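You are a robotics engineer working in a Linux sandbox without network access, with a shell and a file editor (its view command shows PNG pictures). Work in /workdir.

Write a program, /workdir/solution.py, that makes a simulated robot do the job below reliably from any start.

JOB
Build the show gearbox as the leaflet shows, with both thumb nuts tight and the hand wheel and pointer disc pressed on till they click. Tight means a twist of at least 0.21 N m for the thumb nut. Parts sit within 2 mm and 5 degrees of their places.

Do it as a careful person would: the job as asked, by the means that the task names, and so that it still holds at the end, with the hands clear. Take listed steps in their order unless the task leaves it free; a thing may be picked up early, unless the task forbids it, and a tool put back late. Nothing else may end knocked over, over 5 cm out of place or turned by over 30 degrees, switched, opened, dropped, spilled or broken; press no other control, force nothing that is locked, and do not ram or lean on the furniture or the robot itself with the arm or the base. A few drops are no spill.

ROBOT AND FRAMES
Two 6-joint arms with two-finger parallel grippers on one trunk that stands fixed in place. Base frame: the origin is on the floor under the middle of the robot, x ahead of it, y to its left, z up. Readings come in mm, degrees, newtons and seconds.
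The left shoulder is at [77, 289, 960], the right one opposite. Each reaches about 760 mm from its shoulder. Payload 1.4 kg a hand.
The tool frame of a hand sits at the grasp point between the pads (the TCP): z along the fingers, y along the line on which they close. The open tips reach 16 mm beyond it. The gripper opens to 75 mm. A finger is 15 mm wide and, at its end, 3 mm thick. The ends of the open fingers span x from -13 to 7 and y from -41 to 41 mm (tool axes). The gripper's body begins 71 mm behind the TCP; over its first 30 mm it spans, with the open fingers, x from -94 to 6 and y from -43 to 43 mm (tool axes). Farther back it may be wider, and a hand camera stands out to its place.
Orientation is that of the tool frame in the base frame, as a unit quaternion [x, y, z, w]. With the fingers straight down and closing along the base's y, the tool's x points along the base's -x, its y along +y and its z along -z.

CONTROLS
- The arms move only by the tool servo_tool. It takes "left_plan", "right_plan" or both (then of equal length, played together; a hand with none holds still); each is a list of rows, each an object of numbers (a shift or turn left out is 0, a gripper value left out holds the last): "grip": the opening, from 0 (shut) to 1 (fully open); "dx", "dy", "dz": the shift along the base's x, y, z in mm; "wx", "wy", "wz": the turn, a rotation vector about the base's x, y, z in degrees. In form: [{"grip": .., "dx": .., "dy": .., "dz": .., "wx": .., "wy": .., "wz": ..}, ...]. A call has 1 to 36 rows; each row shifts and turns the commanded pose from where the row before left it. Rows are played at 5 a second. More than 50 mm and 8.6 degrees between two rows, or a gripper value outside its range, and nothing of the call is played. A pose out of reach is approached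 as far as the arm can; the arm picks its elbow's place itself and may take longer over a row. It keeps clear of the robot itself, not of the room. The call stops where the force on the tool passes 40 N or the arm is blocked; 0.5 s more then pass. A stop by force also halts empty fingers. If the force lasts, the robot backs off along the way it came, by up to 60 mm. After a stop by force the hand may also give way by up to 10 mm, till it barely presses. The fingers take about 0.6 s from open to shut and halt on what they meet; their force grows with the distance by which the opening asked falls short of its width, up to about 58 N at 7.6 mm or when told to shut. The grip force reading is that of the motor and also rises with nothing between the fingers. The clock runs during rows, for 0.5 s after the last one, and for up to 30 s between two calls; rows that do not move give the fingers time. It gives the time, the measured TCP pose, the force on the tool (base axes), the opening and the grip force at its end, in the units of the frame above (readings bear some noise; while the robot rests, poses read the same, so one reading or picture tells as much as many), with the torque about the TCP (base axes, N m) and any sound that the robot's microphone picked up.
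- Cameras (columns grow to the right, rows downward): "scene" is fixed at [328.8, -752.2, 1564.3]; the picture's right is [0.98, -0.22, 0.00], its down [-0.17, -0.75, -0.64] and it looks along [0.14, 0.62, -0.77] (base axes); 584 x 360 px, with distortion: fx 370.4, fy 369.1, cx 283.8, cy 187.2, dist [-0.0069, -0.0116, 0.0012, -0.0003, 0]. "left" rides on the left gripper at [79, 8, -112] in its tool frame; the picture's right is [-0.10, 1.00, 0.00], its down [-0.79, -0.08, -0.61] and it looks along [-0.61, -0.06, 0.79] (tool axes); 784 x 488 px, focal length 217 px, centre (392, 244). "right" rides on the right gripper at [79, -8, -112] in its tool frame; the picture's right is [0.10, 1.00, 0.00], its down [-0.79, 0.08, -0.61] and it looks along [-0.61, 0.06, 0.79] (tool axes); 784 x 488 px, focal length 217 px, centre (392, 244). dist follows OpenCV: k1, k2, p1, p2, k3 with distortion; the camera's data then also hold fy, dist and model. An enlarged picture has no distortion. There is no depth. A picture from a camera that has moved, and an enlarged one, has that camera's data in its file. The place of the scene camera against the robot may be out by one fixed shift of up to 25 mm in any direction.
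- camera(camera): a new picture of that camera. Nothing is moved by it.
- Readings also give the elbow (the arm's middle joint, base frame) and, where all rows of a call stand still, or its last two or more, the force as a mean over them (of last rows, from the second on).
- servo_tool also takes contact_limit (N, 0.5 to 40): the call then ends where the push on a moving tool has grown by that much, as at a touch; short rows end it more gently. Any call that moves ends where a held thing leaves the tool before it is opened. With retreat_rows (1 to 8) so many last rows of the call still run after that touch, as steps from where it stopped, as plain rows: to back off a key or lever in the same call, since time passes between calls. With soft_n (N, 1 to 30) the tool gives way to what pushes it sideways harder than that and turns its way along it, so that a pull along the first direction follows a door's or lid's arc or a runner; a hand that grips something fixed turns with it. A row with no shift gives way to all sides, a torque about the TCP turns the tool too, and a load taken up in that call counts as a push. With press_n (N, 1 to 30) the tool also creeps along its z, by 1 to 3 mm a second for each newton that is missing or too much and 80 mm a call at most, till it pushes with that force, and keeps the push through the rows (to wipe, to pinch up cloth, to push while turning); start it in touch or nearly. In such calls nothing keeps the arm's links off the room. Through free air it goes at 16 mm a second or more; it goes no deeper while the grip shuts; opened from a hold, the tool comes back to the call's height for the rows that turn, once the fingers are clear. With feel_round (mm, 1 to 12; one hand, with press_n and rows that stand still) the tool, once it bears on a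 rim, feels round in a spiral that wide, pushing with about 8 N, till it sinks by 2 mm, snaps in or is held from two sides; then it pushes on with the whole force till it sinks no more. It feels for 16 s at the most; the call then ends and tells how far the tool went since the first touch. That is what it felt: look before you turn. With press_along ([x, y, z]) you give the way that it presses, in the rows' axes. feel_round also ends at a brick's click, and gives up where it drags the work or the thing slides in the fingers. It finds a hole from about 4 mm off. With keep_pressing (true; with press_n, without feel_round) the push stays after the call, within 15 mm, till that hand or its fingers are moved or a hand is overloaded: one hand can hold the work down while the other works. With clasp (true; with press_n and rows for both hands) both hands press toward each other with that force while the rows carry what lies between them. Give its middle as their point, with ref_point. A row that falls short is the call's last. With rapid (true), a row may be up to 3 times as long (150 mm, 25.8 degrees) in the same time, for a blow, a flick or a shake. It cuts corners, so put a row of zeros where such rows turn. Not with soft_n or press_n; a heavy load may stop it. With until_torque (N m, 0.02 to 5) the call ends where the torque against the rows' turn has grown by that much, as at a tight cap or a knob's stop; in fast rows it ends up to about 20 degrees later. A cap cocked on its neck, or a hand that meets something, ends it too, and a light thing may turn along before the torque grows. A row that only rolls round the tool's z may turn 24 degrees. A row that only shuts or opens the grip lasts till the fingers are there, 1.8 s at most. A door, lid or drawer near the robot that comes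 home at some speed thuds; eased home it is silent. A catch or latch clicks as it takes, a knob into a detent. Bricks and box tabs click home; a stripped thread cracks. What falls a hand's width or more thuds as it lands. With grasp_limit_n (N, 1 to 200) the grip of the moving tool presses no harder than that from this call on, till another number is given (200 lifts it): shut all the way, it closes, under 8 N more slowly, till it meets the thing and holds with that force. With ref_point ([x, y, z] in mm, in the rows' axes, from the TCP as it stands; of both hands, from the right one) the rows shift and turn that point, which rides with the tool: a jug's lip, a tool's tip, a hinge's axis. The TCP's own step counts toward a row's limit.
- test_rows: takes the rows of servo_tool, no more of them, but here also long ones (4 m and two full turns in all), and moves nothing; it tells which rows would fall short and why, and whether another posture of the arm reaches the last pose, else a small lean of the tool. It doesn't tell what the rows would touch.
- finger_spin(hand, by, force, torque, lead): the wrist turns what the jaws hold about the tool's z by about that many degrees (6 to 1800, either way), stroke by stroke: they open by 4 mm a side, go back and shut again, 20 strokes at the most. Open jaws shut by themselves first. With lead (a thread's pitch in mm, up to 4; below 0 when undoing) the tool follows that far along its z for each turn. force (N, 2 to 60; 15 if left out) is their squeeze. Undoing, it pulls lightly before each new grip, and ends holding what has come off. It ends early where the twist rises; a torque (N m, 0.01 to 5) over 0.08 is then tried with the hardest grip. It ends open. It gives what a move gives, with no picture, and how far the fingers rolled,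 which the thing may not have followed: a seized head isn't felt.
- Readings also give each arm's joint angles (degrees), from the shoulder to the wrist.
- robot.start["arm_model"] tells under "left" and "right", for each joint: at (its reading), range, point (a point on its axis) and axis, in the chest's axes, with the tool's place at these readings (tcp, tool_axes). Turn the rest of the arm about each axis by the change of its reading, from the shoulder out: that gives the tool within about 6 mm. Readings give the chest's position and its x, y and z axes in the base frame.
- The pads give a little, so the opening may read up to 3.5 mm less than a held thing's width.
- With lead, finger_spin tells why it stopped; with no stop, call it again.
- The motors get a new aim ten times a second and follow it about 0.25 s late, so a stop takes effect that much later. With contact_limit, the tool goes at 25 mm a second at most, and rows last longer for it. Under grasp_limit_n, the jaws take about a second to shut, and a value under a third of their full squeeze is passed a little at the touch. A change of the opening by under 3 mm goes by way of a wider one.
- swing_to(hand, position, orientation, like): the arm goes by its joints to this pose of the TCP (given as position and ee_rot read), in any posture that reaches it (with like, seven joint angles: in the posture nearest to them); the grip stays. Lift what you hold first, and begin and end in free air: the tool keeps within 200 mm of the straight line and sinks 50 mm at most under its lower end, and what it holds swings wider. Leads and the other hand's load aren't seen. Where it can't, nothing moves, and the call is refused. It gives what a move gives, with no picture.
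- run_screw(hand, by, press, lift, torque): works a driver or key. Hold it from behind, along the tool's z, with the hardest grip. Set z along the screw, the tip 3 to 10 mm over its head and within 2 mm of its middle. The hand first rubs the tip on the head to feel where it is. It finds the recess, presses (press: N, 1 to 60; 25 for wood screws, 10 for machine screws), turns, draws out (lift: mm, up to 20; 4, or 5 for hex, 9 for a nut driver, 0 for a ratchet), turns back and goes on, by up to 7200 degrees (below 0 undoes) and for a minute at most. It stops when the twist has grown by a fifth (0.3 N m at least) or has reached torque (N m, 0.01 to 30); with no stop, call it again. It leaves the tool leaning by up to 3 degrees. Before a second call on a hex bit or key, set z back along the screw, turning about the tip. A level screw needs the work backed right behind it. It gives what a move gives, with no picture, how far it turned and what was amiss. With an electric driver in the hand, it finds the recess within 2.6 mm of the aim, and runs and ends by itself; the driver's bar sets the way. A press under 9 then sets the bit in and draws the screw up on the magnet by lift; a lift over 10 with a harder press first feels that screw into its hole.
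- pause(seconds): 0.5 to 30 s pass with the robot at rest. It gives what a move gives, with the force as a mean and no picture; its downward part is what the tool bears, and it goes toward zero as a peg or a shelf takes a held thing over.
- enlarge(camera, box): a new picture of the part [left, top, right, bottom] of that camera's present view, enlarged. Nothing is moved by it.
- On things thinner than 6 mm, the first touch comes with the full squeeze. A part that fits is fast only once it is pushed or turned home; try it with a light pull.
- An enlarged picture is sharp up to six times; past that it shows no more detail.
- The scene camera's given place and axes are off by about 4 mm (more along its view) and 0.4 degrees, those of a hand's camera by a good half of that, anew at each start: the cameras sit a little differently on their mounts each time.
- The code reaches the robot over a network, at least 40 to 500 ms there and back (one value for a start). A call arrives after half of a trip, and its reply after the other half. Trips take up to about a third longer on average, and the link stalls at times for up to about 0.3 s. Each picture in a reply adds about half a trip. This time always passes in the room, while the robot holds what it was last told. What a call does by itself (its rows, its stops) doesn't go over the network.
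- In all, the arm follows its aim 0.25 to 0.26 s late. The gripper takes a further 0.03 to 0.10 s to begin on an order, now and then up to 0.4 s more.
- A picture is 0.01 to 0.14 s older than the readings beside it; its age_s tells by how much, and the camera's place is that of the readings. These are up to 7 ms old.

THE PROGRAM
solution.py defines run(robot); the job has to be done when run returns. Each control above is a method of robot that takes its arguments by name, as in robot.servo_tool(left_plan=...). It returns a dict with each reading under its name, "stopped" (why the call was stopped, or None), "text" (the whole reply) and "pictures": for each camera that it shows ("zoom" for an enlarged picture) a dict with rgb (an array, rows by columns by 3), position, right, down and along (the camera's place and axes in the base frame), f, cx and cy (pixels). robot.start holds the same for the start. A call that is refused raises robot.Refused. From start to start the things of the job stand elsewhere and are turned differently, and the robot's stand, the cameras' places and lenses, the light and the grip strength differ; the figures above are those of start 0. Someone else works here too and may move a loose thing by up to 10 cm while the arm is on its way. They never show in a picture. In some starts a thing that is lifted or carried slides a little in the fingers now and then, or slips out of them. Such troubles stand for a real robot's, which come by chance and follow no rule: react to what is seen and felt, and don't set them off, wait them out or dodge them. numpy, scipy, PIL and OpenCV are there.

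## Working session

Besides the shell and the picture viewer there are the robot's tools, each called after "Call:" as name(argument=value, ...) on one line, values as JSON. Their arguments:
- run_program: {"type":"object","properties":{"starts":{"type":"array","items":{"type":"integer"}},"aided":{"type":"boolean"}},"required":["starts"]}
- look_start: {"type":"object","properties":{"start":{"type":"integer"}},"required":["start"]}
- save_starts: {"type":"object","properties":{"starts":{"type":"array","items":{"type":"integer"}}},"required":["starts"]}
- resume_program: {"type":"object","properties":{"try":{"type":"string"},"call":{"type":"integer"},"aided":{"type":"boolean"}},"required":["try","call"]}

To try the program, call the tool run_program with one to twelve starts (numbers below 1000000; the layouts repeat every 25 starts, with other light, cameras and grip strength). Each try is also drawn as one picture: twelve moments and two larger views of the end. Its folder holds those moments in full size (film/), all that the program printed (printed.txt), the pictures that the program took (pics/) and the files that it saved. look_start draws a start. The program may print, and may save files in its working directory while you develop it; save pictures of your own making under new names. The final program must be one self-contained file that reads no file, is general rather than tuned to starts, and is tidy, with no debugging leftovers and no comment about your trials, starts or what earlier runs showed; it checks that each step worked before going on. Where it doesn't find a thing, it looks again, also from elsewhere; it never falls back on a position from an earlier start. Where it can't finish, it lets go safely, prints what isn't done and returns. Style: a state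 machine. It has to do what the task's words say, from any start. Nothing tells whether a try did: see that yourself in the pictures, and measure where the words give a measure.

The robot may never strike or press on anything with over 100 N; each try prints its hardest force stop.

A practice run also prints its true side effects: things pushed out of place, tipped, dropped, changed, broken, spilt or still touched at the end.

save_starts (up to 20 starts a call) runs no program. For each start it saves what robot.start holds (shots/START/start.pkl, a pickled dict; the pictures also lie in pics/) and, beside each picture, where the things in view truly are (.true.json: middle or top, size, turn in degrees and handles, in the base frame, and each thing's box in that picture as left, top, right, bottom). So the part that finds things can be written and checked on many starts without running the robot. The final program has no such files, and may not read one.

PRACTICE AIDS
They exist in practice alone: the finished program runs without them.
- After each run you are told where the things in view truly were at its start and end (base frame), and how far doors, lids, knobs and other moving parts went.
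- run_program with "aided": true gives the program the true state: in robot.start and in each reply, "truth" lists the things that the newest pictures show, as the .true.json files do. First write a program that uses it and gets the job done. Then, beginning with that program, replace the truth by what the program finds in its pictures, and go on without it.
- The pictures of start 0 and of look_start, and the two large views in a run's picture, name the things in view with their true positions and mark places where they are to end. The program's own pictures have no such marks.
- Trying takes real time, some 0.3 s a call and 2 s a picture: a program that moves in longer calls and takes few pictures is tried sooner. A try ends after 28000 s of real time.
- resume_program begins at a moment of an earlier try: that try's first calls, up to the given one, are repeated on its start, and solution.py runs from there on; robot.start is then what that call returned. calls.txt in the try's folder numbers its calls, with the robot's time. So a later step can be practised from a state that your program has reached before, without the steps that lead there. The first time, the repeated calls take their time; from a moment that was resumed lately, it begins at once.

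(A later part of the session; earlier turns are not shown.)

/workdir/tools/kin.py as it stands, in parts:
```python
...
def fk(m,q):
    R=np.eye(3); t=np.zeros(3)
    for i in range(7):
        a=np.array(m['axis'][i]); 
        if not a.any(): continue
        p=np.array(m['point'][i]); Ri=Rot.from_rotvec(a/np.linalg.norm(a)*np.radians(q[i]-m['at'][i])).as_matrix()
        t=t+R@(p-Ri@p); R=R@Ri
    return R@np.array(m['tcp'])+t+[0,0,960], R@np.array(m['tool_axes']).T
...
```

View /workdir/view/a.png

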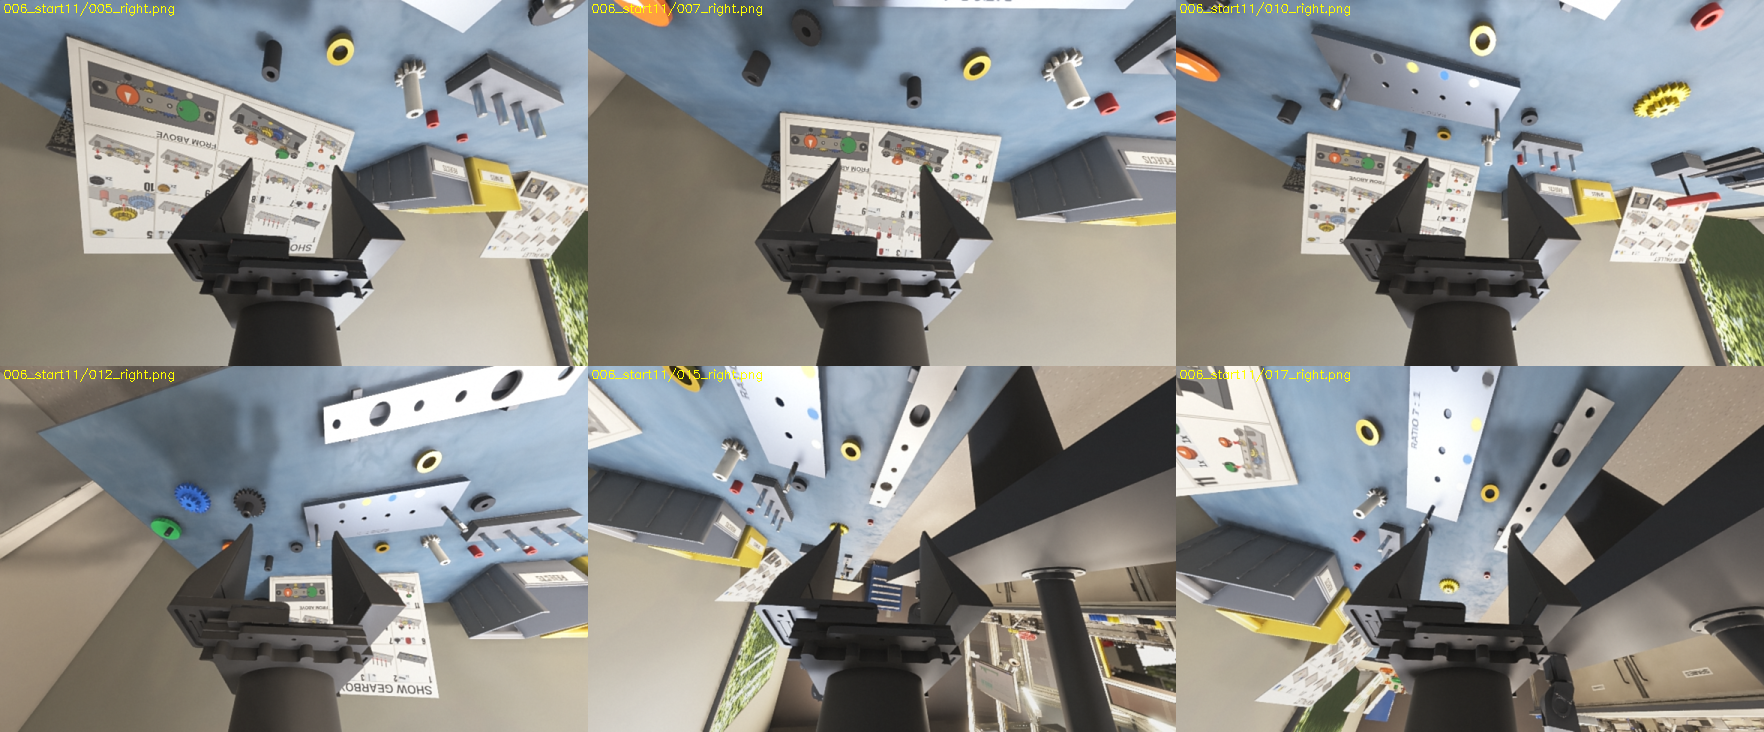

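```bash
cd /workdir; cat > tools/sfm.py <<'EOF'
import numpy as np, cv2, pickle, glob, json, sys, os
from scipy.spatial.transform import Rotation as Rot
def load(run):
    log=pickle.load(open(run+'/log.pkl','rb'))
    files=sorted([f for f in glob.glob(run+'/pics/*.png') if f.endswith(('left.png','right.png'))], key=lambda f:int(os.path.basename(f).split('_')[0]))
    V=[]; last=None
    fl={h:[f for f in files if f.endswith(h+'.png')] for h in ('left','right')}
    for n,k,r in log:
        if 'left_position' in r: last=r
        for h in ('left','right'):
            if h in r['pictures']:
                p=r['pictures'][h]; R=Rot.from_matrix(np.c_[p['right'],p['down'],p['along']]).as_matrix()
                V.append(dict(h=h,file=fl[h].pop(0),R=R,p=np.array(p['position']),f=p['f'],cx=p['cx'],cy=p['cy'],q=np.array(last[h+'_joint angles']),tp=np.array(last[h+'_position']),tR=Rot.from_quat(last[h+'_ee_rot']).as_matrix()))
    return log,V
def skew(v):
    o=np.zeros(v.shape[:-1]+(3,3)); o[...,0,1]=-v[...,2];o[...,0,2]=v[...,1];o[...,1,0]=v[...,2];o[...,1,2]=-v[...,0];o[...,2,0]=-v[...,1];o[...,2,1]=v[...,0]; return o
def tracks(V):
    sift=cv2.SIFT_create(2500,contrastThreshold=0.025,enable_precise_upscale=True)
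    mask=np.full((488,784),255,np.uint8); cv2.fillPoly(mask,[np.array([[325,200],[460,200],[570,310],[530,400],[490,488],[295,488],[205,320]])],0)
    for v in V:
        g=cv2.imread(v['file'],0); k,d=sift.detectAndCompute(g,mask)
        v['uv']=np.array([x.pt for x in k])+0.5; d=np.sqrt(d/d.sum(1,keepdims=True)); v['d']=d
        v['x']=np.c_[(v['uv']-[v['cx'],v['cy']])/v['f'],np.ones(len(k))]
    par={}
    def find(a):
        while par.setdefault(a,a)!=a: par[a]=par[par[a]]; a=par[a]
        return a
    for i,a in enumerate(V):
        for j,b in enumerate(V[:i]):
            if a['R'][:,2]@b['R'][:,2]<0.4: continue
            S=a['d']@b['d'].T; m=S.argmax(1); s1=S.max(1); ok=S.argmax(0)[m]==np.arange(len(m)); S[np.arange(len(m)),m]=0; s2=S.max(1)
            ok&=(1-s1)<0.55*(1-s2); I=np.nonzero(ok)[0]; J=m[I]
            if len(I)<20: continue
            E,inl=cv2.findEssentialMat(a['x'][I,:2],b['x'][J,:2],np.eye(3),cv2.RANSAC,0.999,0.7/217)
            if inl is None or inl.sum()<20: continue
            for u,w in zip(I[inl.ravel()>0],J[inl.ravel()>0]): par[find((i,u))]=find((j,w))
    T={}
    for a in list(par): T.setdefault(find(a),[]).append(a)
    T=[t for t in T.values() if len(t)>=3 and len({c for c,_ in t})==len(t)]
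    ci=np.array([c for t in T for c,_ in t]); pi=np.array([k for k,t in enumerate(T) for _ in t]); x=np.array([V[c]['x'][u] for t in T for c,u in t])
    return ci,pi,x
def ba(V,ci,pi,x):
    R=np.array([v['R'] for v in V]); P=np.array([v['p'] for v in V]); R0=R.copy(); P0=P.copy(); n=len(V); m=pi.max()+1
    def tri():
        d=np.einsum('nij,nj->ni',R[ci],x); d/=np.linalg.norm(d,axis=1,keepdims=True)
        A=np.eye(3)-d[:,:,None]*d[:,None,:]+1e-4*d[:,:,None]*d[:,None,:]; H=np.zeros((m,3,3)); b=np.zeros((m,3)); np.add.at(H,pi,A); np.add.at(b,pi,np.einsum('nij,nj->ni',A,P[ci]+d*800))
        return np.linalg.solve(H,b[...,None])[...,0]
    X=tri()
    for it,c in enumerate([20]*5+[8]*5+[3]*6+[1]*8+[0.5]*12):
        if it in (5,10,16): X=tri()
        Y=np.einsum('nji,nj->ni',R[ci],X[pi]-P[ci]); z=np.maximum(Y[:,2],20); r=217*(Y[:,:2]/z[:,None]-x[:,:2]); e=np.linalg.norm(r,axis=1)
        w=(Y[:,2]>20)/(1+(e/c)**2)/max(c,0.5)**2
        D=np.zeros((len(ci),2,3)); D[:,0,0]=D[:,1,1]=217/z; D[:,:,2]=-217*Y[:,:2]/z[:,None]**2
        JX=D@R[ci].transpose(0,2,1); JC=np.concatenate([-JX,JX@skew(X[pi]-P[ci])],2)
        U=np.zeros((n,6,6)); Vv=np.zeros((m,3,3)); gc=np.zeros((n,6)); gx=np.zeros((m,3))
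        np.add.at(U,ci,w[:,None,None]*JC.transpose(0,2,1)@JC); np.add.at(Vv,pi,w[:,None,None]*JX.transpose(0,2,1)@JX)
        np.add.at(gc,ci,w[:,None]*np.einsum('nji,nj->ni',JC,r)); np.add.at(gx,pi,w[:,None]*np.einsum('nji,nj->ni',JX,r))
        pr=np.r_[[1/10**2]*3,[1/0.07**2]*3]; U+=np.diag(pr); gc+=pr*np.c_[P-P0,Rot.from_matrix(R@R0.transpose(0,2,1)).as_rotvec()]
        Vv+=np.eye(3)/(0.2*np.linalg.norm(X-[400,0,900],axis=1)[:,None,None]+50)**2
        W=np.zeros((n,6,m,3)); W[ci,:,pi,:]=w[:,None,None]*JC.transpose(0,2,1)@JX; W=W.reshape(6*n,m,3)
        Vi=np.linalg.inv(Vv); WV=np.einsum('amj,mjk->amk',W,Vi).reshape(6*n,-1); W=W.reshape(6*n,-1)
        S=-WV@W.T
        for k in range(n): S[6*k:6*k+6,6*k:6*k+6]+=U[k]
        dc=-np.linalg.solve(S,gc.ravel()-WV@gx.ravel()); dx=-np.einsum('mij,mj->mi',Vi,gx+(W.T@dc).reshape(m,3)); dc=dc.reshape(n,6)
        P=P+dc[:,:3]; R=Rot.from_rotvec(dc[:,3:]).as_matrix()@R; X=X+dx
    print('obs',len(e),'median',np.median(e),'inl',(e<1).mean())
    for k,v in enumerate(V): v['Rt']=R[k]; v['pt']=P[k]; v['n']=int(((ci==k)&(e<1)).sum()); v.pop('d')
    return X
if __name__=='__main__':
    run=sys.argv[1]; log,V=load(run); ci,pi,x=tracks(V); X=ba(V,ci,pi,x)
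    pickle.dump((log[0][2],V,X),open(run+'/sfm.pkl','wb'))
EOF
time python3 tools/sfm.py runs/006_start11; python3 tools/sfm.py runs/006_start0; python3 - <<'EOF'
import pickle,numpy as np,cv2
print(cv2.__version__)
from scipy.spatial.transform import Rotation as Rot
np.set_printoptions(precision=1,suppress=True,linewidth=200)
s,V,X=pickle.load(open('/workdir/runs/006_start11/sfm.pkl','rb'))
for v in V[2:14]+V[30:42]:
    dR=v['Rt']@v['R'].T; tp=v['pt']+dR@(v['tp']-v['p'])
    print(v['h'][0],v['n'],v['q'][[0,1,3,4,5,6]],'dTCP',tp-v['tp'],'dcam',v['pt']-v['p'],'rot',Rot.from_matrix(dR).as_rotvec(degrees=True),'tool',v['tR'].T@Rot.from_matrix(dR).as_rotvec(degrees=True))
EOF
```

```text
obs 12569 median 0.23391189869229168 inl 0.8838411965947968
obs 11830 median 0.22225800720324312 inl 0.8836010143702452
4.12.0
r 336 [21.7 41.2 73.4 30.7 94.1  6.7] dTCP [-2.6  4.8  2. ] dcam [-4.7  6.1 -2.8] rot [-0.2 -2.3 -0.6] tool [ 0.9 -2.2  0. ]
r 87 [ 16.6  39.4  72.7  41.4 100.   18.5] dTCP [0.7 5.  1.9] dcam [-1.7  5.7 -3.3] rot [-0.7 -2.4 -0. ] tool [ 0.4 -2.4 -0.2]
r 286 [ 40.1  20.1 100.5  34.5 103.3  27.1] dTCP [-3.7  4.   4.5] dcam [-6.6  3.6 -1.7] rot [ 0.7 -2.8 -0.1] tool [-0.1 -2.9  0.2]
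r 73 [ 14.5   9.7 111.7  52.6  94.2  30.8] dTCP [ 6.2 -3.1  1.2] dcam [ 0.7 -1.6 -4.3] rot [-1.5 -3.1  0.6] tool [ 0.4 -3.4 -0.6]
r 12 [ 28.2   9.1 112.9  47.5  57.3 -70.8] dTCP [ 1.7 -3.9  2.4] dcam [-0.4 -2.5  7. ] rot [-1.5 -2.5  0.1] tool [ 1.7  1.9 -1.2]
r 31 [ 39.   36.5  74.8  66.1  84.4 -62.5] dTCP [-0.5  2.1  1.6] dcam [-4.6  2.5  3. ] rot [-0.  -2.8  0.7] tool [ 2.7  0.6 -1. ]
r 230 [ 19.4  -9.  130.3  32.8  82.1 -16.2] dTCP [ 2.5 -3.5  6. ] dcam [-0.5 -2.5  2.8] rot [-0.6 -2.5 -0.2] tool [ 1.9 -1.6 -0.7]
r 53 [ 49.6  -2.8 123.5  51.7 104.   60.8] dTCP [0.5 2.9 1.4] dcam [-4.7  0.6 -5.1] rot [ 1.2 -3.6  0.3] tool [-1.9 -3.2  0.2]
r 286 [ 29.   42.3  63.   49.2  83.9 -12.7] dTCP [-3.1  5.5  0.5] dcam [-6.2  6.4 -2.3] rot [-0.4 -2.4 -0.3] tool [ 1.8 -1.5 -0.6]
r 191 [ 23.4  36.4  71.1  69.1  86.4 -41.8] dTCP [ 2.2  2.1 -0. ] dcam [-2.2  3.6 -0.1] rot [-1.  -2.9  0.6] tool [ 3.  -0.3 -0.9]
r 453 [34.  32.6 84.9 31.6 96.8 11.5] dTCP [-3.7  3.7  3.6] dcam [-6.3  4.4 -1.6] rot [ 0.4 -2.4 -0.5] tool [ 0.7 -2.4  0.2]
r 313 [-8.8 34.1 77.  35.2 92.   1.5] dTCP [5.8 0.8 1.8] dcam [ 4.5  3.2 -3. ] rot [-1.7 -1.9 -0.5] tool [ 1.4 -2.2 -0.3]
l 359 [-9.9 35.9 76.6 62.4 89.8  0.3] dTCP [-8.6 -5.3 -2.5] dcam [-4.1  0.3  1.4] rot [-0.8  2.5 -2.7] tool [0.6 2.7 2.7]
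l 133 [ 38.5  11.9 105.6  50.8  76.3 -49.1] dTCP [ 3.2 -0.9 -1.8] dcam [ 9.7 -2.3 -0.7] rot [ 0.7  1.  -2.6] tool [1.7 0.7 2.2]
l 14 [ 46.8  15.3 107.1  40.5  65.2 -54.2] dTCP [-1.4 -9.5  2.4] dcam [  0.6 -11.3   4.7] rot [ 1.2  0.1 -0.9] tool [0.8 1.1 0.6]
l 276 [ 34.   11.4 110.1  52.3  95.5  44.5] dTCP [-2.8 -3.7  1.8] dcam [ 1.5 -0.3  6. ] rot [ 0.8  2.6 -3. ] tool [-0.8  2.5  3.1]
l 252 [12.4 42.5 65.3 37.2 91.2  1.1] dTCP [-5.6  0.3 -9.5] dcam [-1.9  3.8 -2.7] rot [ 2.1  2.6 -2.5] tool [0.1 2.9 2.9]
l 0 [ 3.4 24.3 87.2 65.2 96.1 64.6] dTCP [-0. -0.  0.] dcam [0. 0. 0.] rot [0. 0. 0.] tool [0. 0. 0.]
l 164 [ 38.1  17.8  98.4  50.9  86.4 -15.4] dTCP [2.4 0.9 0.7] dcam [9.9 1.7 4.1] rot [ 1.1  1.9 -2.8] tool [1.5 2.  2.6]
l 3 [ 13.4 -18.5 139.8  30.9  70.4 -32.2] dTCP [-4.4 -1.4 -3.8] dcam [ 1.2  1.3 -1.5] rot [ 0.8  0.7 -2.7] tool [1.5 1.  2.2]
l 57 [ 29.7  21.7 100.   49.   59.4 -72.5] dTCP [ 3.5 -0.3 -2. ] dcam [ 8.3 -1.9 -2.2] rot [-0.   0.3 -2.2] tool [ 1.4 -0.1  1.7]
l 342 [ 7.  42.1 71.8 28.3 92.4  3.5] dTCP [ -7.7  -1.2 -10.7] dcam [-4.8  2.8 -3.5] rot [ 2.1  2.9 -2.4] tool [-0.   3.   3.1]
l 268 [ 39.3  25.8  93.9  34.5  80.6 -18.5] dTCP [ 2.3  1.5 -3.2] dcam [8.5 2.  0.9] rot [ 1.7  0.9 -2.7] tool [1.2 1.9 2.4]
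l 55 [ 19.5  25.7  89.3  60.8  87.1 -35.6] dTCP [-0.9 -2.4  0.1] dcam [ 7.9 -0.3  1.8] rot [ 0.   2.5 -3. ] tool [2.3 1.4 2.9]
real	0m30.821s
user	0m52.709s
sys	0m0.892s
```

```bash
cd /workdir; cat > tools/fitkin.py <<'EOF'
import pickle,numpy as np,sys
from scipy.spatial.transform import Rotation as Rot
np.set_printoptions(precision=2,suppress=True,linewidth=200)
IDX=[0,1,3,4,5,6]
def chain(m,q):
    R=np.eye(3); t=np.zeros(3); A=[];P=[];Rs=[]
    for i in IDX:
        a=np.array(m['axis'][i]); a=a/np.linalg.norm(a); p=np.array(m['point'][i])
        A.append(R@a); P.append(R@p+t+[0,0,960]); Rs.append(R)
        Ri=Rot.from_rotvec(a*np.radians(q[i]-m['at'][i])).as_matrix(); t=t+R@(p-Ri@p); R=R@Ri
    return np.array(A),np.array(P),Rs
def cols(m,v,prev,use):
    A,P,Rs=chain(m,v['q']); c=v['p']; out=[]
    def rot(a,p): return np.r_[np.cross(a,c-p)*np.pi/180,a]
    q=np.radians(v['q'][IDX])
    masses=[(1.3,(P[1]+P[2])/2,1),(1.0,(P[2]+P[3])/2,2),(.45,(P[3]+P[4])/2,3),(.4,P[5],4),(.7,v['tp']+v['tR']@[-35,0,-90],5)]
    tau=[sum(mm*9.81e-3*np.cross(p-P[j],[0,0,-1])@A[j] for mm,p,k in masses if k>=j) for j in range(6)]
    for j in range(6):
        r=rot(A[j],P[j])
        if 'off' in use: out.append((f'off{j}',r,3))
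        if 'grav' in use and j>0: out.append((f'g{j}',r*tau[j],1))
        if 'gain' in use: out.append((f'k{j}',r*(q[j]-np.radians([20,20,90,50,90,0][j])),1))
        if 'sin' in use: out.append((f'kk{j}',r*(q[j]-np.radians([20,20,90,50,90,0][j]))**2,.5))
        if 'back' in use: out.append((f'b{j}',r*np.clip((v['q']-prev['q'])[IDX[j]],-1,1),.5))
        if 'gsign' in use and j>3: out.append((f'gs{j}',r*np.tanh(tau[j]/0.05),.5))
        if 'geo' in use:
            for k in range(3): out.append((f'G{j}{k}',rot(Rs[j][:,k],P[j]),.3)); out.append((f'T{j}{k}',np.r_[Rs[j][:,k],0,0,0],1))
    for k in range(3):
        if 'tool' in use: out.append((f'tt{k}',np.r_[v['tR'][:,k],0,0,0],10)); out.append((f'tr{k}',rot(v['tR'][:,k],v['tp']),3))
        if 'base' in use: out.append((f'bt{k}',np.r_[np.eye(3)[k],0,0,0],10)); out.append((f'br{k}',rot(np.eye(3)[k],P[0]),2))
    out.append(('scale',np.r_[(c-[350,0,950])/100,0,0,0],2))
    return out
if __name__=='__main__':
  for run in sys.argv[1:]:
    s,V,X=pickle.load(open(run+'/sfm.pkl','rb'))
    for h in ('left','right'):
      W=[v for v in V if v['h']==h]
      for use in (['base','tool'],['base','tool','off'],['base','tool','off','grav'],['base','tool','off','grav','gain'],['base','tool','off','grav','back'],['base','tool','off','grav','gsign'],['base','tool','off','grav','gsign','back','gain','sin','geo']):
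        J=[];y=[]
        for prev,v in zip(W,W[1:]):
            if v['n']<70: continue
            C=cols(s['arm_model'][h],v,prev,use); J.append(np.array([c[1] for c in C]).T); y.append(np.r_[v['pt']-v['p'],Rot.from_matrix(v['Rt']@v['R'].T).as_rotvec(degrees=True)])
        J=np.array(J);y=np.array(y); w=1/np.array([.5,.5,.5,.1,.1,.1]); sg=np.array([c[2] for c in C])
        def solve(k):
            A=(J[k]*w[:,None]).reshape(-1,len(sg)); return np.linalg.solve(A.T@A+np.diag(1/sg**2),A.T@(y[k]*w).ravel())
        x=solve(np.arange(len(y))); res=np.array([y[i]-J[i]@solve(np.arange(len(y))!=i) for i in range(len(y))])
        print(run[-3:],h,len(y),use[2:],'LOO rms',np.sqrt((res**2).mean(0)))
        if use[-1] in('back','gsign'): print('     ',' '.join(f'{c[0]}={a:.2f}' for c,a in zip(C,x)))
EOF
python3 tools/fitkin.py runs/006_start11 runs/006_start0
```

```text
t11 left 19 [] LOO rms [1.43 1.11 1.54 0.55 0.17 0.12]
t11 left 19 ['off'] LOO rms [0.66 0.87 0.89 0.12 0.18 0.11]
t11 left 19 ['off', 'grav'] LOO rms [0.66 0.85 0.86 0.09 0.07 0.1 ]
t11 left 19 ['off', 'grav', 'gain'] LOO rms [0.69 0.83 0.86 0.1  0.07 0.13]
t11 left 19 ['off', 'grav', 'back'] LOO rms [0.58 0.64 0.88 0.09 0.09 0.11]
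      off0=-0.89 b0=-0.08 off1=-0.44 g1=0.05 b1=-0.04 off2=1.11 g2=-0.14 b2=-0.02 off3=1.34 g3=0.59 b3=-0.02 off4=-0.58 g4=0.58 b4=-0.04 off5=-2.34 g5=-0.00 b5=0.02 tt0=0.73 tr0=-0.08 bt0=3.36 br0=-0.33 tt1=0.72 tr1=0.04 bt1=-13.81 br1=0.75 tt2=-4.53 tr2=1.80 bt2=-0.57 br2=0.40 scale=-0.05
t11 left 19 ['off', 'grav', 'gsign'] LOO rms [0.66 0.84 0.85 0.09 0.07 0.11]
      off0=-0.87 off1=-0.38 g1=0.04 off2=1.36 g2=-0.16 off3=1.18 g3=0.63 off4=-0.63 g4=0.02 gs4=0.11 off5=-2.41 g5=-0.02 gs5=-0.09 tt0=1.07 tr0=-0.10 bt0=3.93 br0=-0.31 tt1=0.78 tr1=0.04 bt1=-13.45 br1=0.71 tt2=-4.46 tr2=1.69 bt2=0.23 br2=0.39 scale=-0.18
t11 left 19 ['off', 'grav', 'gsign', 'back', 'gain', 'sin', 'geo'] LOO rms [0.47 0.62 0.75 0.09 0.09 0.11]
t11 right 23 [] LOO rms [1.35 1.33 4.08 1.   0.53 0.31]
t11 right 23 ['off'] LOO rms [0.58 0.7  0.53 0.11 0.19 0.15]
t11 right 23 ['off', 'grav'] LOO rms [0.58 0.72 0.43 0.06 0.08 0.13]
t11 right 23 ['off', 'grav', 'gain'] LOO rms [0.56 0.74 0.43 0.06 0.09 0.13]
t11 right 23 ['off', 'grav', 'back'] LOO rms [0.55 0.58 0.47 0.06 0.07 0.09]
      off0=1.46 b0=-0.10 off1=0.03 g1=0.04 b1=-0.03 off2=0.54 g2=-0.04 b2=-0.03 off3=-3.61 g3=0.49 b3=-0.01 off4=2.51 g4=0.64 b4=-0.08 off5=0.78 g5=-0.02 b5=-0.04 tt0=0.64 tr0=0.01 bt0=-5.20 br0=0.08 tt1=0.81 tr1=-0.08 bt1=-11.43 br1=0.51 tt2=-1.60 tr2=0.64 bt2=6.08 br2=0.65 scale=-0.16
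t11 right 23 ['off', 'grav', 'gsign'] LOO rms [0.58 0.72 0.42 0.06 0.08 0.14]
      off0=1.46 off1=-0.09 g1=0.05 off2=0.98 g2=-0.10 off3=-3.63 g3=0.57 off4=2.49 g4=1.23 gs4=0.05 off5=1.05 g5=-0.03 gs5=-0.16 tt0=0.38 tr0=0.01 bt0=-4.51 br0=0.05 tt1=0.72 tr1=-0.18 bt1=-11.76 br1=0.51 tt2=-2.01 tr2=0.36 bt2=5.95 br2=0.65 scale=-0.33
t11 right 23 ['off', 'grav', 'gsign', 'back', 'gain', 'sin', 'geo'] LOO rms [0.57 0.6  0.51 0.06 0.07 0.09]
rt0 left 18 [] LOO rms [0.75 1.05 2.74 0.22 0.51 0.18]
rt0 left 18 ['off'] LOO rms [0.35 0.77 0.77 0.13 0.17 0.15]
rt0 left 18 ['off', 'grav'] LOO rms [0.41 0.71 0.77 0.07 0.08 0.14]
rt0 left 18 ['off', 'grav', 'gain'] LOO rms [0.43 0.72 0.77 0.08 0.09 0.14]
rt0 left 18 ['off', 'grav', 'back'] LOO rms [0.38 0.58 0.78 0.05 0.09 0.09]
      off0=0.50 b0=-0.10 off1=0.18 g1=0.05 b1=-0.03 off2=-0.14 g2=0.10 b2=-0.02 off3=-0.62 g3=0.24 b3=0.00 off4=1.70 g4=1.17 b4=-0.05 off5=0.23 g5=-0.04 b5=-0.02 tt0=-0.32 tr0=0.19 bt0=0.08 br0=-0.14 tt1=0.25 tr1=-0.07 bt1=-0.27 br1=-1.29 tt2=0.24 tr2=0.01 bt2=-0.57 br2=-0.22 scale=0.78
rt0 left 18 ['off', 'grav', 'gsign'] LOO rms [0.41 0.73 0.79 0.05 0.08 0.14]
      off0=0.53 off1=0.18 g1=0.04 off2=0.07 g2=0.08 off3=-0.69 g3=0.27 off4=1.65 g4=0.83 gs4=0.12 off5=0.05 g5=-0.04 gs5=-0.21 tt0=-0.09 tr0=0.17 bt0=0.69 br0=-0.11 tt1=0.21 tr1=-0.11 bt1=0.24 br1=-1.33 tt2=0.48 tr2=-0.23 bt2=0.17 br2=-0.24 scale=0.63
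rt0 left 18 ['off', 'grav', 'gsign', 'back', 'gain', 'sin', 'geo'] LOO rms [0.43 0.65 0.67 0.06 0.11 0.11]
rt0 right 24 [] LOO rms [1.29 1.63 2.65 0.63 0.69 0.23]
rt0 right 24 ['off'] LOO rms [0.4  0.78 0.48 0.11 0.14 0.12]
rt0 right 24 ['off', 'grav'] LOO rms [0.34 0.78 0.39 0.08 0.05 0.11]
rt0 right 24 ['off', 'grav', 'gain'] LOO rms [0.32 0.77 0.41 0.07 0.05 0.1 ]
rt0 right 24 ['off', 'grav', 'back'] LOO rms [0.22 0.51 0.39 0.05 0.05 0.04]
      off0=0.26 b0=-0.12 off1=-0.35 g1=0.04 b1=-0.02 off2=0.75 g2=-0.16 b2=-0.01 off3=2.56 g3=0.57 b3=0.00 off4=1.95 g4=0.29 b4=-0.08 off5=0.47 g5=0.02 b5=-0.02 tt0=0.49 tr0=0.08 bt0=8.46 br0=-0.15 tt1=0.52 tr1=0.21 bt1=1.74 br1=-0.63 tt2=3.12 tr2=-0.07 bt2=-5.22 br2=0.11 scale=0.53
rt0 right 24 ['off', 'grav', 'gsign'] LOO rms [0.34 0.79 0.39 0.07 0.05 0.12]
      off0=0.25 off1=-0.44 g1=0.05 off2=1.49 g2=-0.26 off3=2.46 g3=0.62 off4=1.92 g4=1.04 gs4=0.03 off5=0.22 g5=0.01 gs5=0.06 tt0=0.44 tr0=0.08 bt0=9.32 br0=-0.16 tt1=0.93 tr1=0.13 bt1=1.53 br1=-0.65 tt2=2.63 tr2=0.15 bt2=-4.97 br2=0.11 scale=0.35
rt0 right 24 ['off', 'grav', 'gsign', 'back', 'gain', 'sin', 'geo'] LOO rms [0.22 0.56 0.37 0.05 0.05 0.05]
```

```bash
cd /workdir
python3 - <<'EOF'
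import pickle,numpy as np,sys
sys.path.insert(0,'/workdir/tools')
from kin import *
np.set_printoptions(precision=2,suppress=True,linewidth=200)
for run in ('006_start11','006_start0'):
    s,V,X=pickle.load(open(f'/workdir/runs/{run}/sfm.pkl','rb'))
    for h in ('left','right'):
        E=[];C=[]
        for v in V:
            if v['h']!=h: continue
            p,R=fk(s['arm_model'][h],v['q']); E.append(np.r_[p-v['tp'],Rot.from_matrix(R@v['tR'].T).as_rotvec(degrees=True)])
            C.append(np.r_[v['tR'].T@(v['p']-v['tp']),Rot.from_matrix(v['tR'].T@v['R']).as_rotvec(degrees=True)])
        print(h,np.mean(E,0),np.std(E,0),'cam',np.mean(C,0),np.std(C,0))
EOF
```

```text
left [-0.01 -0.01 -0.   -0.   -0.   -0.  ] [0.2  0.22 0.25 0.04 0.05 0.07] cam [  79.4     8.58 -111.46  -28.45  -31.36   91.79] [0.62 0.41 0.3  0.05 0.06 0.05]
right [ 0.06  0.02 -0.01  0.01 -0.01  0.01] [0.27 0.23 0.23 0.06 0.07 0.06] cam [  79.23   -8.04 -111.84  -30.6   -27.75   81.11] [0.27 0.31 0.2  0.06 0.05 0.05]
left [ 0.02  0.04 -0.03 -0.01  0.02 -0.  ] [0.22 0.23 0.24 0.05 0.07 0.06] cam [  79.62    7.06 -111.56  -28.4   -31.29   91.74] [0.66 0.5  0.31 0.09 0.1  0.08]
right [ 0.02 -0.01  0.02 -0.01 -0.01  0.01] [0.17 0.27 0.28 0.04 0.07 0.07] cam [  79.74   -7.71 -112.16  -30.6   -27.64   81.11] [0.32 0.38 0.2  0.05 0.07 0.06]
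```

```bash
cd /workdir; python3 - <<'EOF'
import pickle,numpy as np,sys,cv2
from scipy.spatial.transform import Rotation as Rot
out=[]
for run in ('006_start11','006_start0'):
    s,V,X=pickle.load(open(f'/workdir/runs/{run}/sfm.pkl','rb'))
    row=[]
    for h in ('left','right'):
        W=[v for v in V if v['h']==h][:13]
        im=np.mean([cv2.imread(v['file']).astype(float) for v in W],0)
        v=W[0]; c=v['tR'].T@(v['p']-v['tp']); R=v['tR'].T@v['R']
        print(c.round(2),R.round(4).tolist())
        k=4; o=np.array([290,190]); I=cv2.resize(np.clip(im[190:340,290:500]*1.5,0,255).astype(np.uint8),None,fx=k,fy=k,interpolation=cv2.INTER_CUBIC)
        for sg in (1,-1):
            for P in ([6.5,37.5*sg,16],[-4.5,37.5*sg,16],[6.5,40.5*sg,16],[6.5,37.5*sg,0],[6.5,37.5*sg,-20],[6.5,37.5*sg,-40],[-24.5,37.5*sg,-4],[-44.5,37.5*sg,-24]):
                y=R.T@(P-c); u=(np.array([392,244])+216.8*y[:2]/y[2]-o)*k; cv2.circle(I,tuple(int(a) for a in u),2,(0,0,255),-1)
        row.append(I)
    out.append(np.hstack(row))
cv2.imwrite('view/a.png',np.vstack(out))
EOF
```

```text
[  78.68    8.69 -111.35] [[-0.0979, -0.7867, -0.6095], [0.9952, -0.0777, -0.0596], [-0.0005, -0.6124, 0.7905]]
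[  79.07   -7.84 -112.28] [[0.0977, -0.7865, -0.6098], [0.9952, 0.077, 0.0601], [-0.0004, -0.6128, 0.7902]]
[  79.73    6.81 -111.54] [[-0.0955, -0.7885, -0.6076], [0.9954, -0.0768, -0.0567], [-0.0019, -0.6102, 0.7922]]
[  79.82   -8.2  -112.14] [[0.0979, -0.788, -0.6079], [0.9952, 0.0761, 0.0616], [-0.0023, -0.611, 0.7916]]
```

View /workdir/view/a.png

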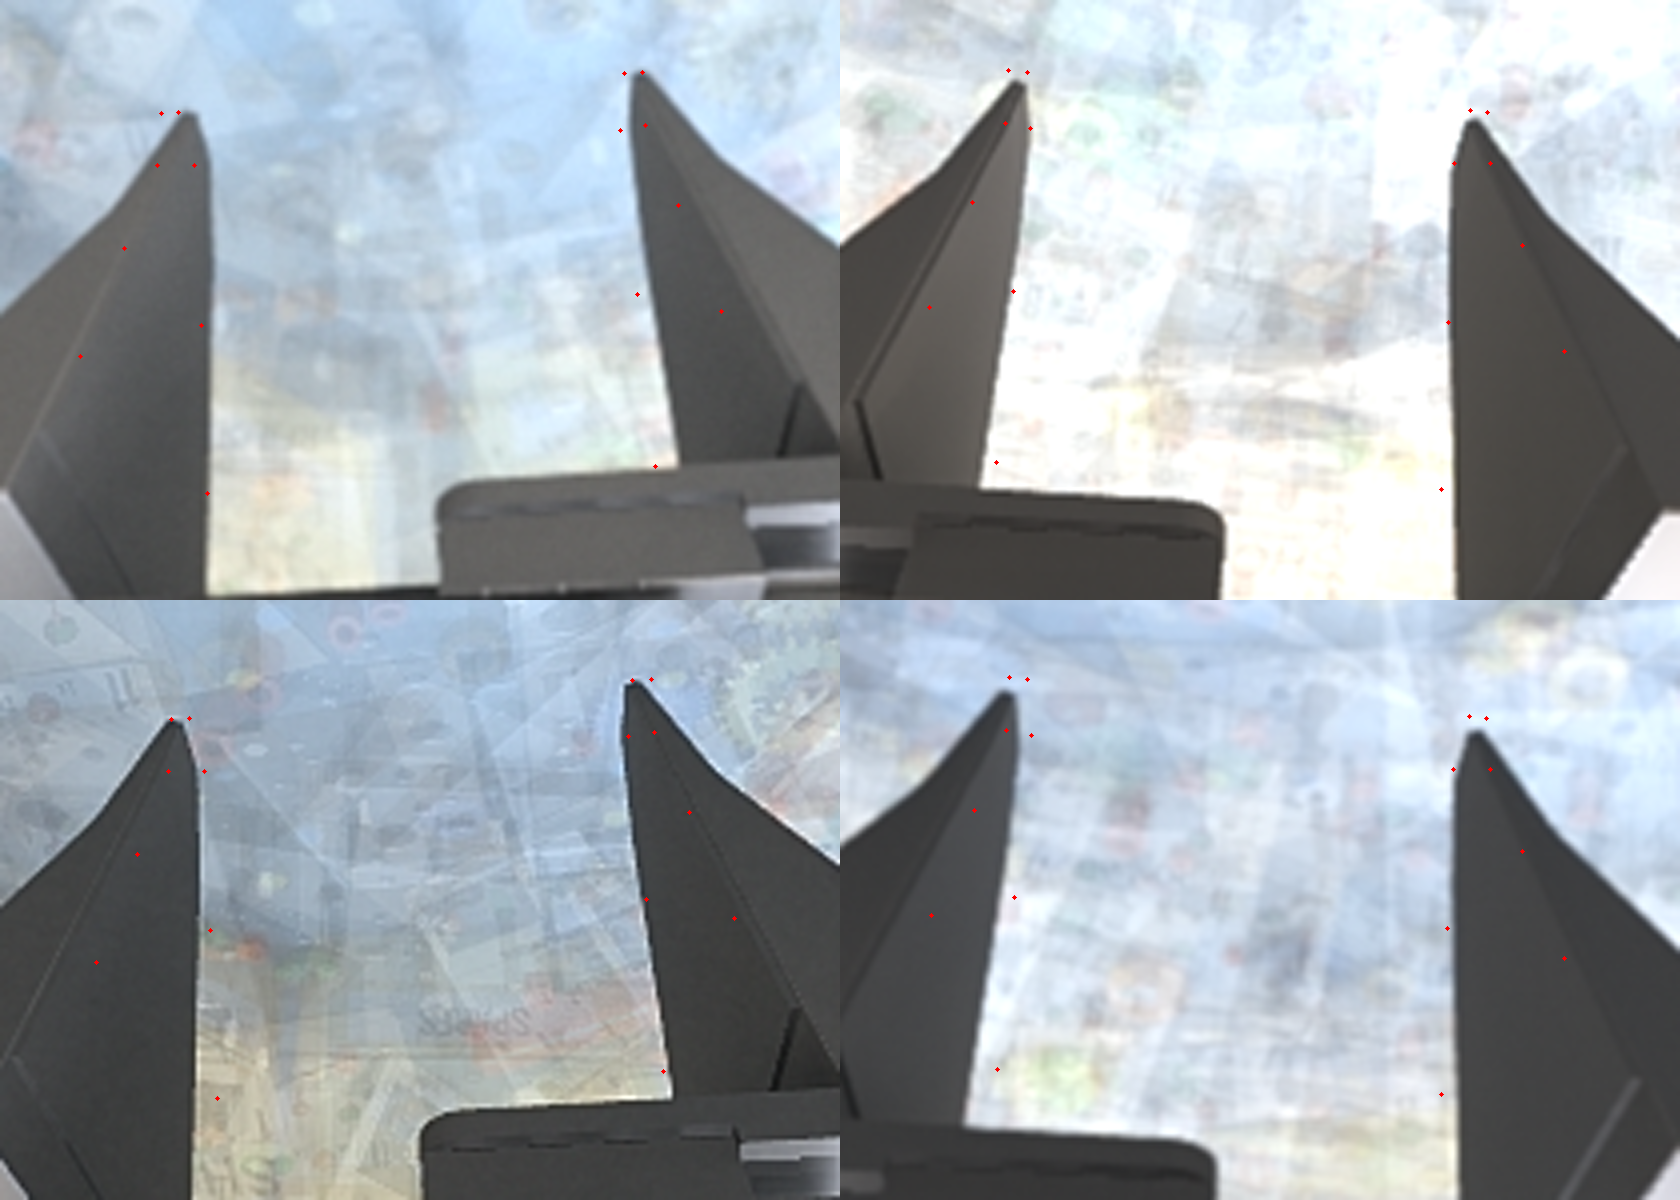

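```bash
cd /workdir; mkdir -p src; cat > src/10_geometry.py <<'EOF'
"""Builds the show gearbox with two soft arms and their hand cameras.

The arms first survey the bench and calibrate themselves from the pictures. A state
machine then takes the leaflet's steps in order: look, grasp, carry, align, seat, check.
Lengths are in mm, angles in degrees unless noted, and poses are 4 x 4 matrices.
"""
import itertools
from dataclasses import dataclass, field

import cv2
import numpy as np
from scipy import ndimage
from scipy.optimize import linear_sum_assignment
from scipy.spatial.transform import Rotation

# ---------------------------------------------------------------- geometry

UP = np.array([0.0, 0.0, 1.0])
BENCH = 740.0


def pose(position=(0, 0, 0), rotation=np.eye(3)):
    out = np.eye(4)
    out[:3, :3] = rotation
    out[:3, 3] = position
    return out


def turn(vector):
    """Rotation matrix of a rotation vector in degrees."""
    return cv2.Rodrigues(np.radians(np.asarray(vector, float)))[0]


def turn_of(rotation):
    return Rotation.from_matrix(rotation[..., :3, :3]).as_rotvec(degrees=True)


def inverse(frame):
    return pose(-frame[:3, :3].T @ frame[:3, 3], frame[:3, :3].T)


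def apply(frame, points):
    return np.asarray(points, float) @ frame[:3, :3].T + frame[:3, 3]


def shifted(frame, shift):
    return pose(frame[:3, 3] + shift, frame[:3, :3])


def nudged(frame, step):
    """The frame shifted by step[:3] and turned about its own origin by step[3:]."""
    return pose(frame[:3, 3] + step[:3], turn(step[3:]) @ frame[:3, :3])


def difference(goal, frame):
    """The step that nudges frame to goal."""
    return np.r_[goal[:3, 3] - frame[:3, 3], turn_of(goal[:3, :3] @ frame[:3, :3].T)]


def turn_about(point, vector):
    rotation = turn(vector)
    return pose(point - rotation @ point, rotation)


def norm(vectors):
    return np.linalg.norm(vectors, axis=-1)


def unit(vectors):
    return vectors / np.maximum(norm(vectors), 1e-9)[..., None]


def skew(vectors):
    return np.cross(np.eye(3), vectors[..., None, :])


def wrap(angle, period=360.0):
    return (angle + period / 2) % period - period / 2


def heading(vector):
    return np.degrees(np.arctan2(vector[1], vector[0]))


def lean_of(frame):
    return np.degrees(np.arccos(np.clip(frame[2, 2], -1, 1)))


def turn_between(start, end):
    """The shortest rotation vector that takes one direction to another."""
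    axis = np.cross(start, end)
    return unit(axis) * np.degrees(np.arctan2(norm(axis), start @ end))


def hand_rotation(yaw, tilt):
    """Fingers down, closing level, then tilted to point outward along the heading yaw."""
    return turn([0, 0, yaw]) @ turn([0, -tilt, 0]) @ np.diag([-1.0, 1.0, -1.0])


class View:
    """A picture with its pinhole model; frame is the camera's pose in the room."""

    def __init__(self, picture):
        self.rgb = np.ascontiguousarray(picture["rgb"], np.uint8)
        axes = np.c_[picture["right"], picture["down"], picture["along"]]
        self.read = pose(picture["position"], Rotation.from_matrix(axes).as_matrix())
        self.frame = self.read
        self.focal = float(picture["f"])
        self.centre = np.array([picture["cx"], picture["cy"]]) - 0.5
        self.size = np.array(self.rgb.shape[1::-1])
        self.arm = self.joints = self.play = self.opening = None

    @property
    def eye(self):
        return self.frame[:3, 3]

    def project(self, points):
        """Pixels and depths of room points."""
        local = (np.asarray(points, float) - self.eye) @ self.frame[:3, :3]
        depth = local[..., 2]
        return self.centre + self.focal * local[..., :2] / np.maximum(depth, 1)[..., None], depth

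    def shows(self, pixels, depth, margin=1.0):
        return (depth > 15) & ((pixels >= margin) & (pixels <= self.size - 1 - margin)).all(-1)

    def rays(self, pixels):
        flat = (np.asarray(pixels, float) - self.centre) / self.focal
        return np.concatenate([flat, np.ones(flat.shape[:-1] + (1,))], -1) @ self.frame[:3, :3].T


def sample(image, pixels):
    """Bilinear values of an image at an array of pixel positions of any shape."""
    count, width = pixels.size // 2, 1024
    grid = np.zeros((-(-max(count, 1) // width) * width, 2), np.float32)
    grid[:count] = np.clip(pixels.reshape(-1, 2), -10, 10000)
    values = cv2.remap(image, grid.reshape(-1, width, 2), None, cv2.INTER_LINEAR,
                       borderMode=cv2.BORDER_REPLICATE)
    return values.reshape((-1,) + image.shape[2:])[:count].reshape(pixels.shape[:-1] + image.shape[2:])
EOF
cat > src/20_arm.py <<'EOF'
# ---------------------------------------------------------------- the arms

FULL_OPENING = 75.0
LINK_MASSES = np.array([0.0, 1.3, 1.0, 0.45, 0.4, 0.7])
JOINT_PLAY = np.array([0.10, 0.02, 0.02, 0.0, 0.07, 0.03])
# What calibration finds for an arm: joint offsets, sag of joints 2 to 5 in degrees per N m,
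# shift and turn of the arm's foot, and turn of the camera on its mount.
ERROR_MEAN = np.r_[np.zeros(6), 0.04, 0.04, 0.5, 0.5, np.zeros(9)]
ERROR_SPREAD = np.r_[1.5, 1.0, 1.0, 3.0, 3.0, 3.0, 0.04, 0.05, 0.15, 0.3,
                     10.0, 10.0, 10.0, 0.3, 0.3, 0.01, 0.2, 0.2, 0.2]


class Arm:
    """One arm: its kinematics, its calibrated errors and its moves in true room coordinates."""

    def __init__(self, robot, side):
        self.robot, self.side = robot, side
        self.outward = 1.0 if side == "left" else -1.0
        start = robot.start
        model = start["arm_model"][side]
        chest = pose(start["chest position"], np.array(start["chest axes"]).T)
        self.used = [k for k, axis in enumerate(model["axis"]) if any(axis)]
        self.axes = unit(np.array(model["axis"])[self.used] @ chest[:3, :3].T)
        self.points = apply(chest, np.array(model["point"])[self.used])
        self.zero = np.array(model["at"])[self.used]
        self.limits = np.array(model["range"])[self.used]
        tool_axes = Rotation.from_matrix(np.array(model["tool_axes"]).T).as_matrix()
        self.zero_tool = chest @ pose(model["tcp"], tool_axes)
        self.foot = self.points[0]
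        self.read_mount = inverse(self.zero_tool) @ View(start["pictures"][side]).read
        self.mount_shift = np.zeros(3)
        self.errors = ERROR_MEAN.copy()
        self.levelling = np.eye(4)
        self.joints, self.play = self.zero, np.zeros(6)
        self.update(start)

    # Kinematics.

    def chain(self, joints):
        """Tool pose, joint axes and points on them for these joint angles."""
        frame, axes, points = np.eye(4), np.empty((6, 3)), np.empty((6, 3))
        for k in range(6):
            axes[k], points[k] = frame[:3, :3] @ self.axes[k], apply(frame, self.points[k])
            frame = frame @ turn_about(self.points[k], self.axes[k] * (joints[k] - self.zero[k]))
        return frame @ self.zero_tool, axes, points

    def jacobian(self, joints, point=None):
        """Step of a point that rides on the tool, per degree of each joint."""
        tool, axes, points = self.chain(joints)
        point = tool[:3, 3] if point is None else point
        return np.c_[np.radians(np.cross(axes, point - points)), axes].T

    def solve(self, tool):
        """Joint angles for a tool pose, elbow up, or None if the links are too short."""
        wrist = apply(tool, [-44, 0, -200])
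        joints = np.array([heading(wrist - self.foot) * self.axes[0, 2], 35, 80, 50, 90, 0])
        for _ in range(25):
            miss = difference(tool, self.chain(joints)[0])
            if np.abs(miss).max() < 0.01:
                return joints
            step = np.linalg.lstsq(self.jacobian(joints), miss, rcond=1e-4)[0]
            joints = joints + step * min(1.0, 35 / np.abs(step).max())
            joints[2] = max(joints[2], 16.0)
        return None

    def slack(self, tool):
        """Degrees that the tightest joint has to spare at this true tool pose; below 0: out of reach."""
        joints = self.solve(inverse(self.foot_error(self.errors)) @ tool)
        if joints is None:
            return -90.0
        joints = joints - self.errors[:6]
        return min(np.min(joints - self.limits[:, 0]), np.min(self.limits[:, 1] - joints), (joints[2] - 20) / 2)

    # Readings against truth.

    def foot_error(self, errors):
        return self.levelling @ shifted(turn_about(self.foot, errors[13:16]), errors[10:13])

    def correction(self, joints, play, errors):
        """The motion that takes a pose as it is read to where it truly is."""
        tool, axes, points = self.chain(joints)
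        middles = np.r_[(points[:4] + points[1:5]) / 2, [points[5], apply(tool, [-35, 0, -90])]]
        weights = LINK_MASSES[:, None] * -9.81e-3 * UP
        loads = [np.cross(middles[k:] - points[k], weights[k:]).sum(0) @ axes[k] for k in range(1, 5)]
        bent = joints + play + errors[:6] + np.r_[0, errors[6:10] * loads, 0]
        return self.foot_error(errors) @ self.chain(bent)[0] @ inverse(tool)

    def mount(self, errors=None):
        errors = self.errors if errors is None else errors
        return nudged(self.read_mount, np.r_[self.mount_shift, errors[16:19]])

    def camera_frame(self, view, errors):
        tool = view.read @ inverse(self.read_mount)
        return self.correction(view.joints, view.play, errors) @ tool @ self.mount(errors)

    def as_read(self, tool):
        """The reading at which the tool truly has this pose."""
        read = inverse(self.correction(self.joints, 0, self.errors)) @ tool
        if norm(difference(read, self.read)) < 15:
            joints = self.joints + np.linalg.solve(self.jacobian(self.joints), difference(read, self.read))
            return inverse(self.correction(joints, self.play, self.errors)) @ tool
        joints = self.solve(inverse(self.foot_error(self.errors)) @ tool)
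        if joints is None:
            return read
        return inverse(self.correction(joints - self.errors[:6], 0, self.errors)) @ tool

    @property
    def tool(self):
        return self.correction(self.joints, self.play, self.errors) @ self.read

    def update(self, reply):
        def reading(name):
            return np.array(reply[f"{self.side}_{name}"], float)

        joints = reading("joint angles")[self.used]
        self.play = np.clip(self.play - (joints - self.joints), -JOINT_PLAY, JOINT_PLAY)
        self.joints = joints
        self.read = pose(reading("position"), Rotation.from_quat(reading("ee_rot")).as_matrix())
        self.force = reading("mean force" if f"{self.side}_mean force" in reply else "contact_force")
        self.opening = float(reading("opening"))
        self.reply = reply
        return reply

    # Moves and pictures.

    def play_rows(self, rows, **options):
        for first in range(0, len(rows), 36):
            self.update(self.robot.servo_tool(**{f"{self.side}_plan": rows[first:first + 36]}, **options))
            if self.reply["stopped"]:
                return False
        return True

    def move(self, *tools, stride=40.0, swing=8.0, opening=None, settle=0, **options):
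        """Goes through true tool poses in straight lines; False if the move was stopped."""
        rows, at = [], self.read
        for tool in tools:
            goal = self.as_read(tool)
            step = difference(goal, at)
            count = int(np.ceil(max(norm(step[:3]) / stride, norm(step[3:]) / swing, 1e-6)))
            rows += [row(step / count) for _ in range(count)]
            at = goal
        if opening is not None:
            rows[0]["grip"] = float(np.clip(opening / FULL_OPENING, 0, 1))
        return self.play_rows(rows + [row(np.zeros(6))] * settle, **options)

    def grip(self, opening, **options):
        return self.play_rows([{"grip": float(np.clip(opening / FULL_OPENING, 0, 1))}], **options)

    def look(self, points=None, zoom=6.0):
        """A picture from the hand camera: the whole view, or enlarged round some room points."""
        if points is None:
            picture = self.robot.camera(camera=self.side)["pictures"][self.side]
        else:
            whole = View(self.robot.start["pictures"][self.side])
            whole.frame = self.tool @ self.mount()
            picture = self.robot.enlarge(camera=self.side, box=box_round(whole, points, zoom))["pictures"]["zoom"]
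        view = View(picture)
        view.arm, view.joints, view.play, view.opening = self, self.joints, self.play, self.opening
        view.frame = self.camera_frame(view, self.errors)
        return view


def row(step):
    return dict(zip(("dx", "dy", "dz", "wx", "wy", "wz"), map(float, step)))


def box_round(view, points, zoom):
    """The box of a view, of the view's own shape, that holds these points."""
    pixels = np.clip(view.project(points)[0], 0, view.size)
    low, high = pixels.min(0), pixels.max(0)
    size = view.size * np.clip(((high - low) / view.size).max(), 1 / zoom, 1)
    corner = np.clip((low + high - size) / 2, 0, view.size - size)
    return [int(round(value)) for value in np.r_[corner, corner + size]]
EOF
cat > /tmp/survey.py <<'EOF'

SURVEY = [(300, 470, 930, 20, 0), (410, 450, 885, 5, 18), (330, 400, 900, -45, 8), (450, 320, 905, -10, 8),
          (310, 290, 885, 5, 30), (260, 210, 930, -55, 0), (390, 170, 880, 20, 20), (470, 110, 895, -20, 18),
          (290, 80, 930, 0, 0), (390, 30, 870, -50, 32), (350, -30, 905, -15, 15), (460, -60, 870, -35, 40)]
def run(robot):
    robot=Recorder(robot)
    arms=[Arm(robot,s) for s in ('left','right')]
    park=lambda a: pose([250,450*a.outward,960],hand_rotation(20*a.outward,0))
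    for a in arms: a.move(park(a))
    robot.camera(camera='scene')
    for a in arms:
        for x,y,z,yaw,tilt in SURVEY:
            T=pose([x,y*a.outward,z],hand_rotation(yaw*a.outward,tilt))
            if not a.move(T,settle=2): print('stop',a.reply['stopped'])
            a.look()
        a.move(park(a))
    robot.save()
EOF
cat > tools/recorder.py <<'EOF'

import pickle as _pickle, time as _time
class Recorder:
    """dev only: logs every call (pictures as png bytes)"""
    def __init__(s,robot):
        s.robot=robot; s.start=robot.start; s.Refused=robot.Refused; s.f=open('log.pkl','wb'); s.n=0; s.put('start',{},robot.start,0)
    def put(s,name,k,r,dt):
        d={a:b for a,b in r.items() if a!='pictures'}; d['real']=dt
        d['pictures']={c:{**p,'rgb':cv2.imencode('.png',np.ascontiguousarray(p['rgb']))[1].tobytes() if name=='start' else None} for c,p in r['pictures'].items()}
        _pickle.dump((name,k,d),s.f); s.f.flush()
    def __getattr__(s,name):
        def f(**k):
            t=_time.time(); r=getattr(s.robot,name)(**k); s.n+=1; s.put(name,k,r,_time.time()-t); return r
        return f
    def save(s): s.f.close()
EOF
cat src/10_geometry.py src/20_arm.py tools/recorder.py /tmp/survey.py > solution.py
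python3 - <<'EOF'
import pickle,types,time
exec(open('/workdir/solution.py').read())
r=types.SimpleNamespace(start=pickle.load(open('/workdir/shots/0/start.pkl','rb')))
for s in ('left','right'):
    a=Arm(r,s); t=time.time()
    print([round(a.slack(pose([x,y*a.outward,z],hand_rotation(yaw*a.outward,tilt)))) for x,y,z,yaw,tilt in SURVEY],time.time()-t)
    T=pose([400,0,800],hand_rotation(0,30)); a.errors[:6]=[1,1,1,3,3,3]; R=a.as_read(T); print(difference(a.correction(a.solve(R),0,a.errors)@R,T).round(2))
EOF
```

```text
[22, 41, 33, 29, 30, 24, 45, 29, 21, 45, 27, 33] 0.015738248825073242
[-0.25  0.07 -0.11 -0.04  0.05  0.03]
[22, 41, 33, 29, 30, 24, 45, 29, 21, 45, 27, 33] 0.014333486557006836
[-0.25 -0.07 -0.11  0.04  0.05 -0.03]
```

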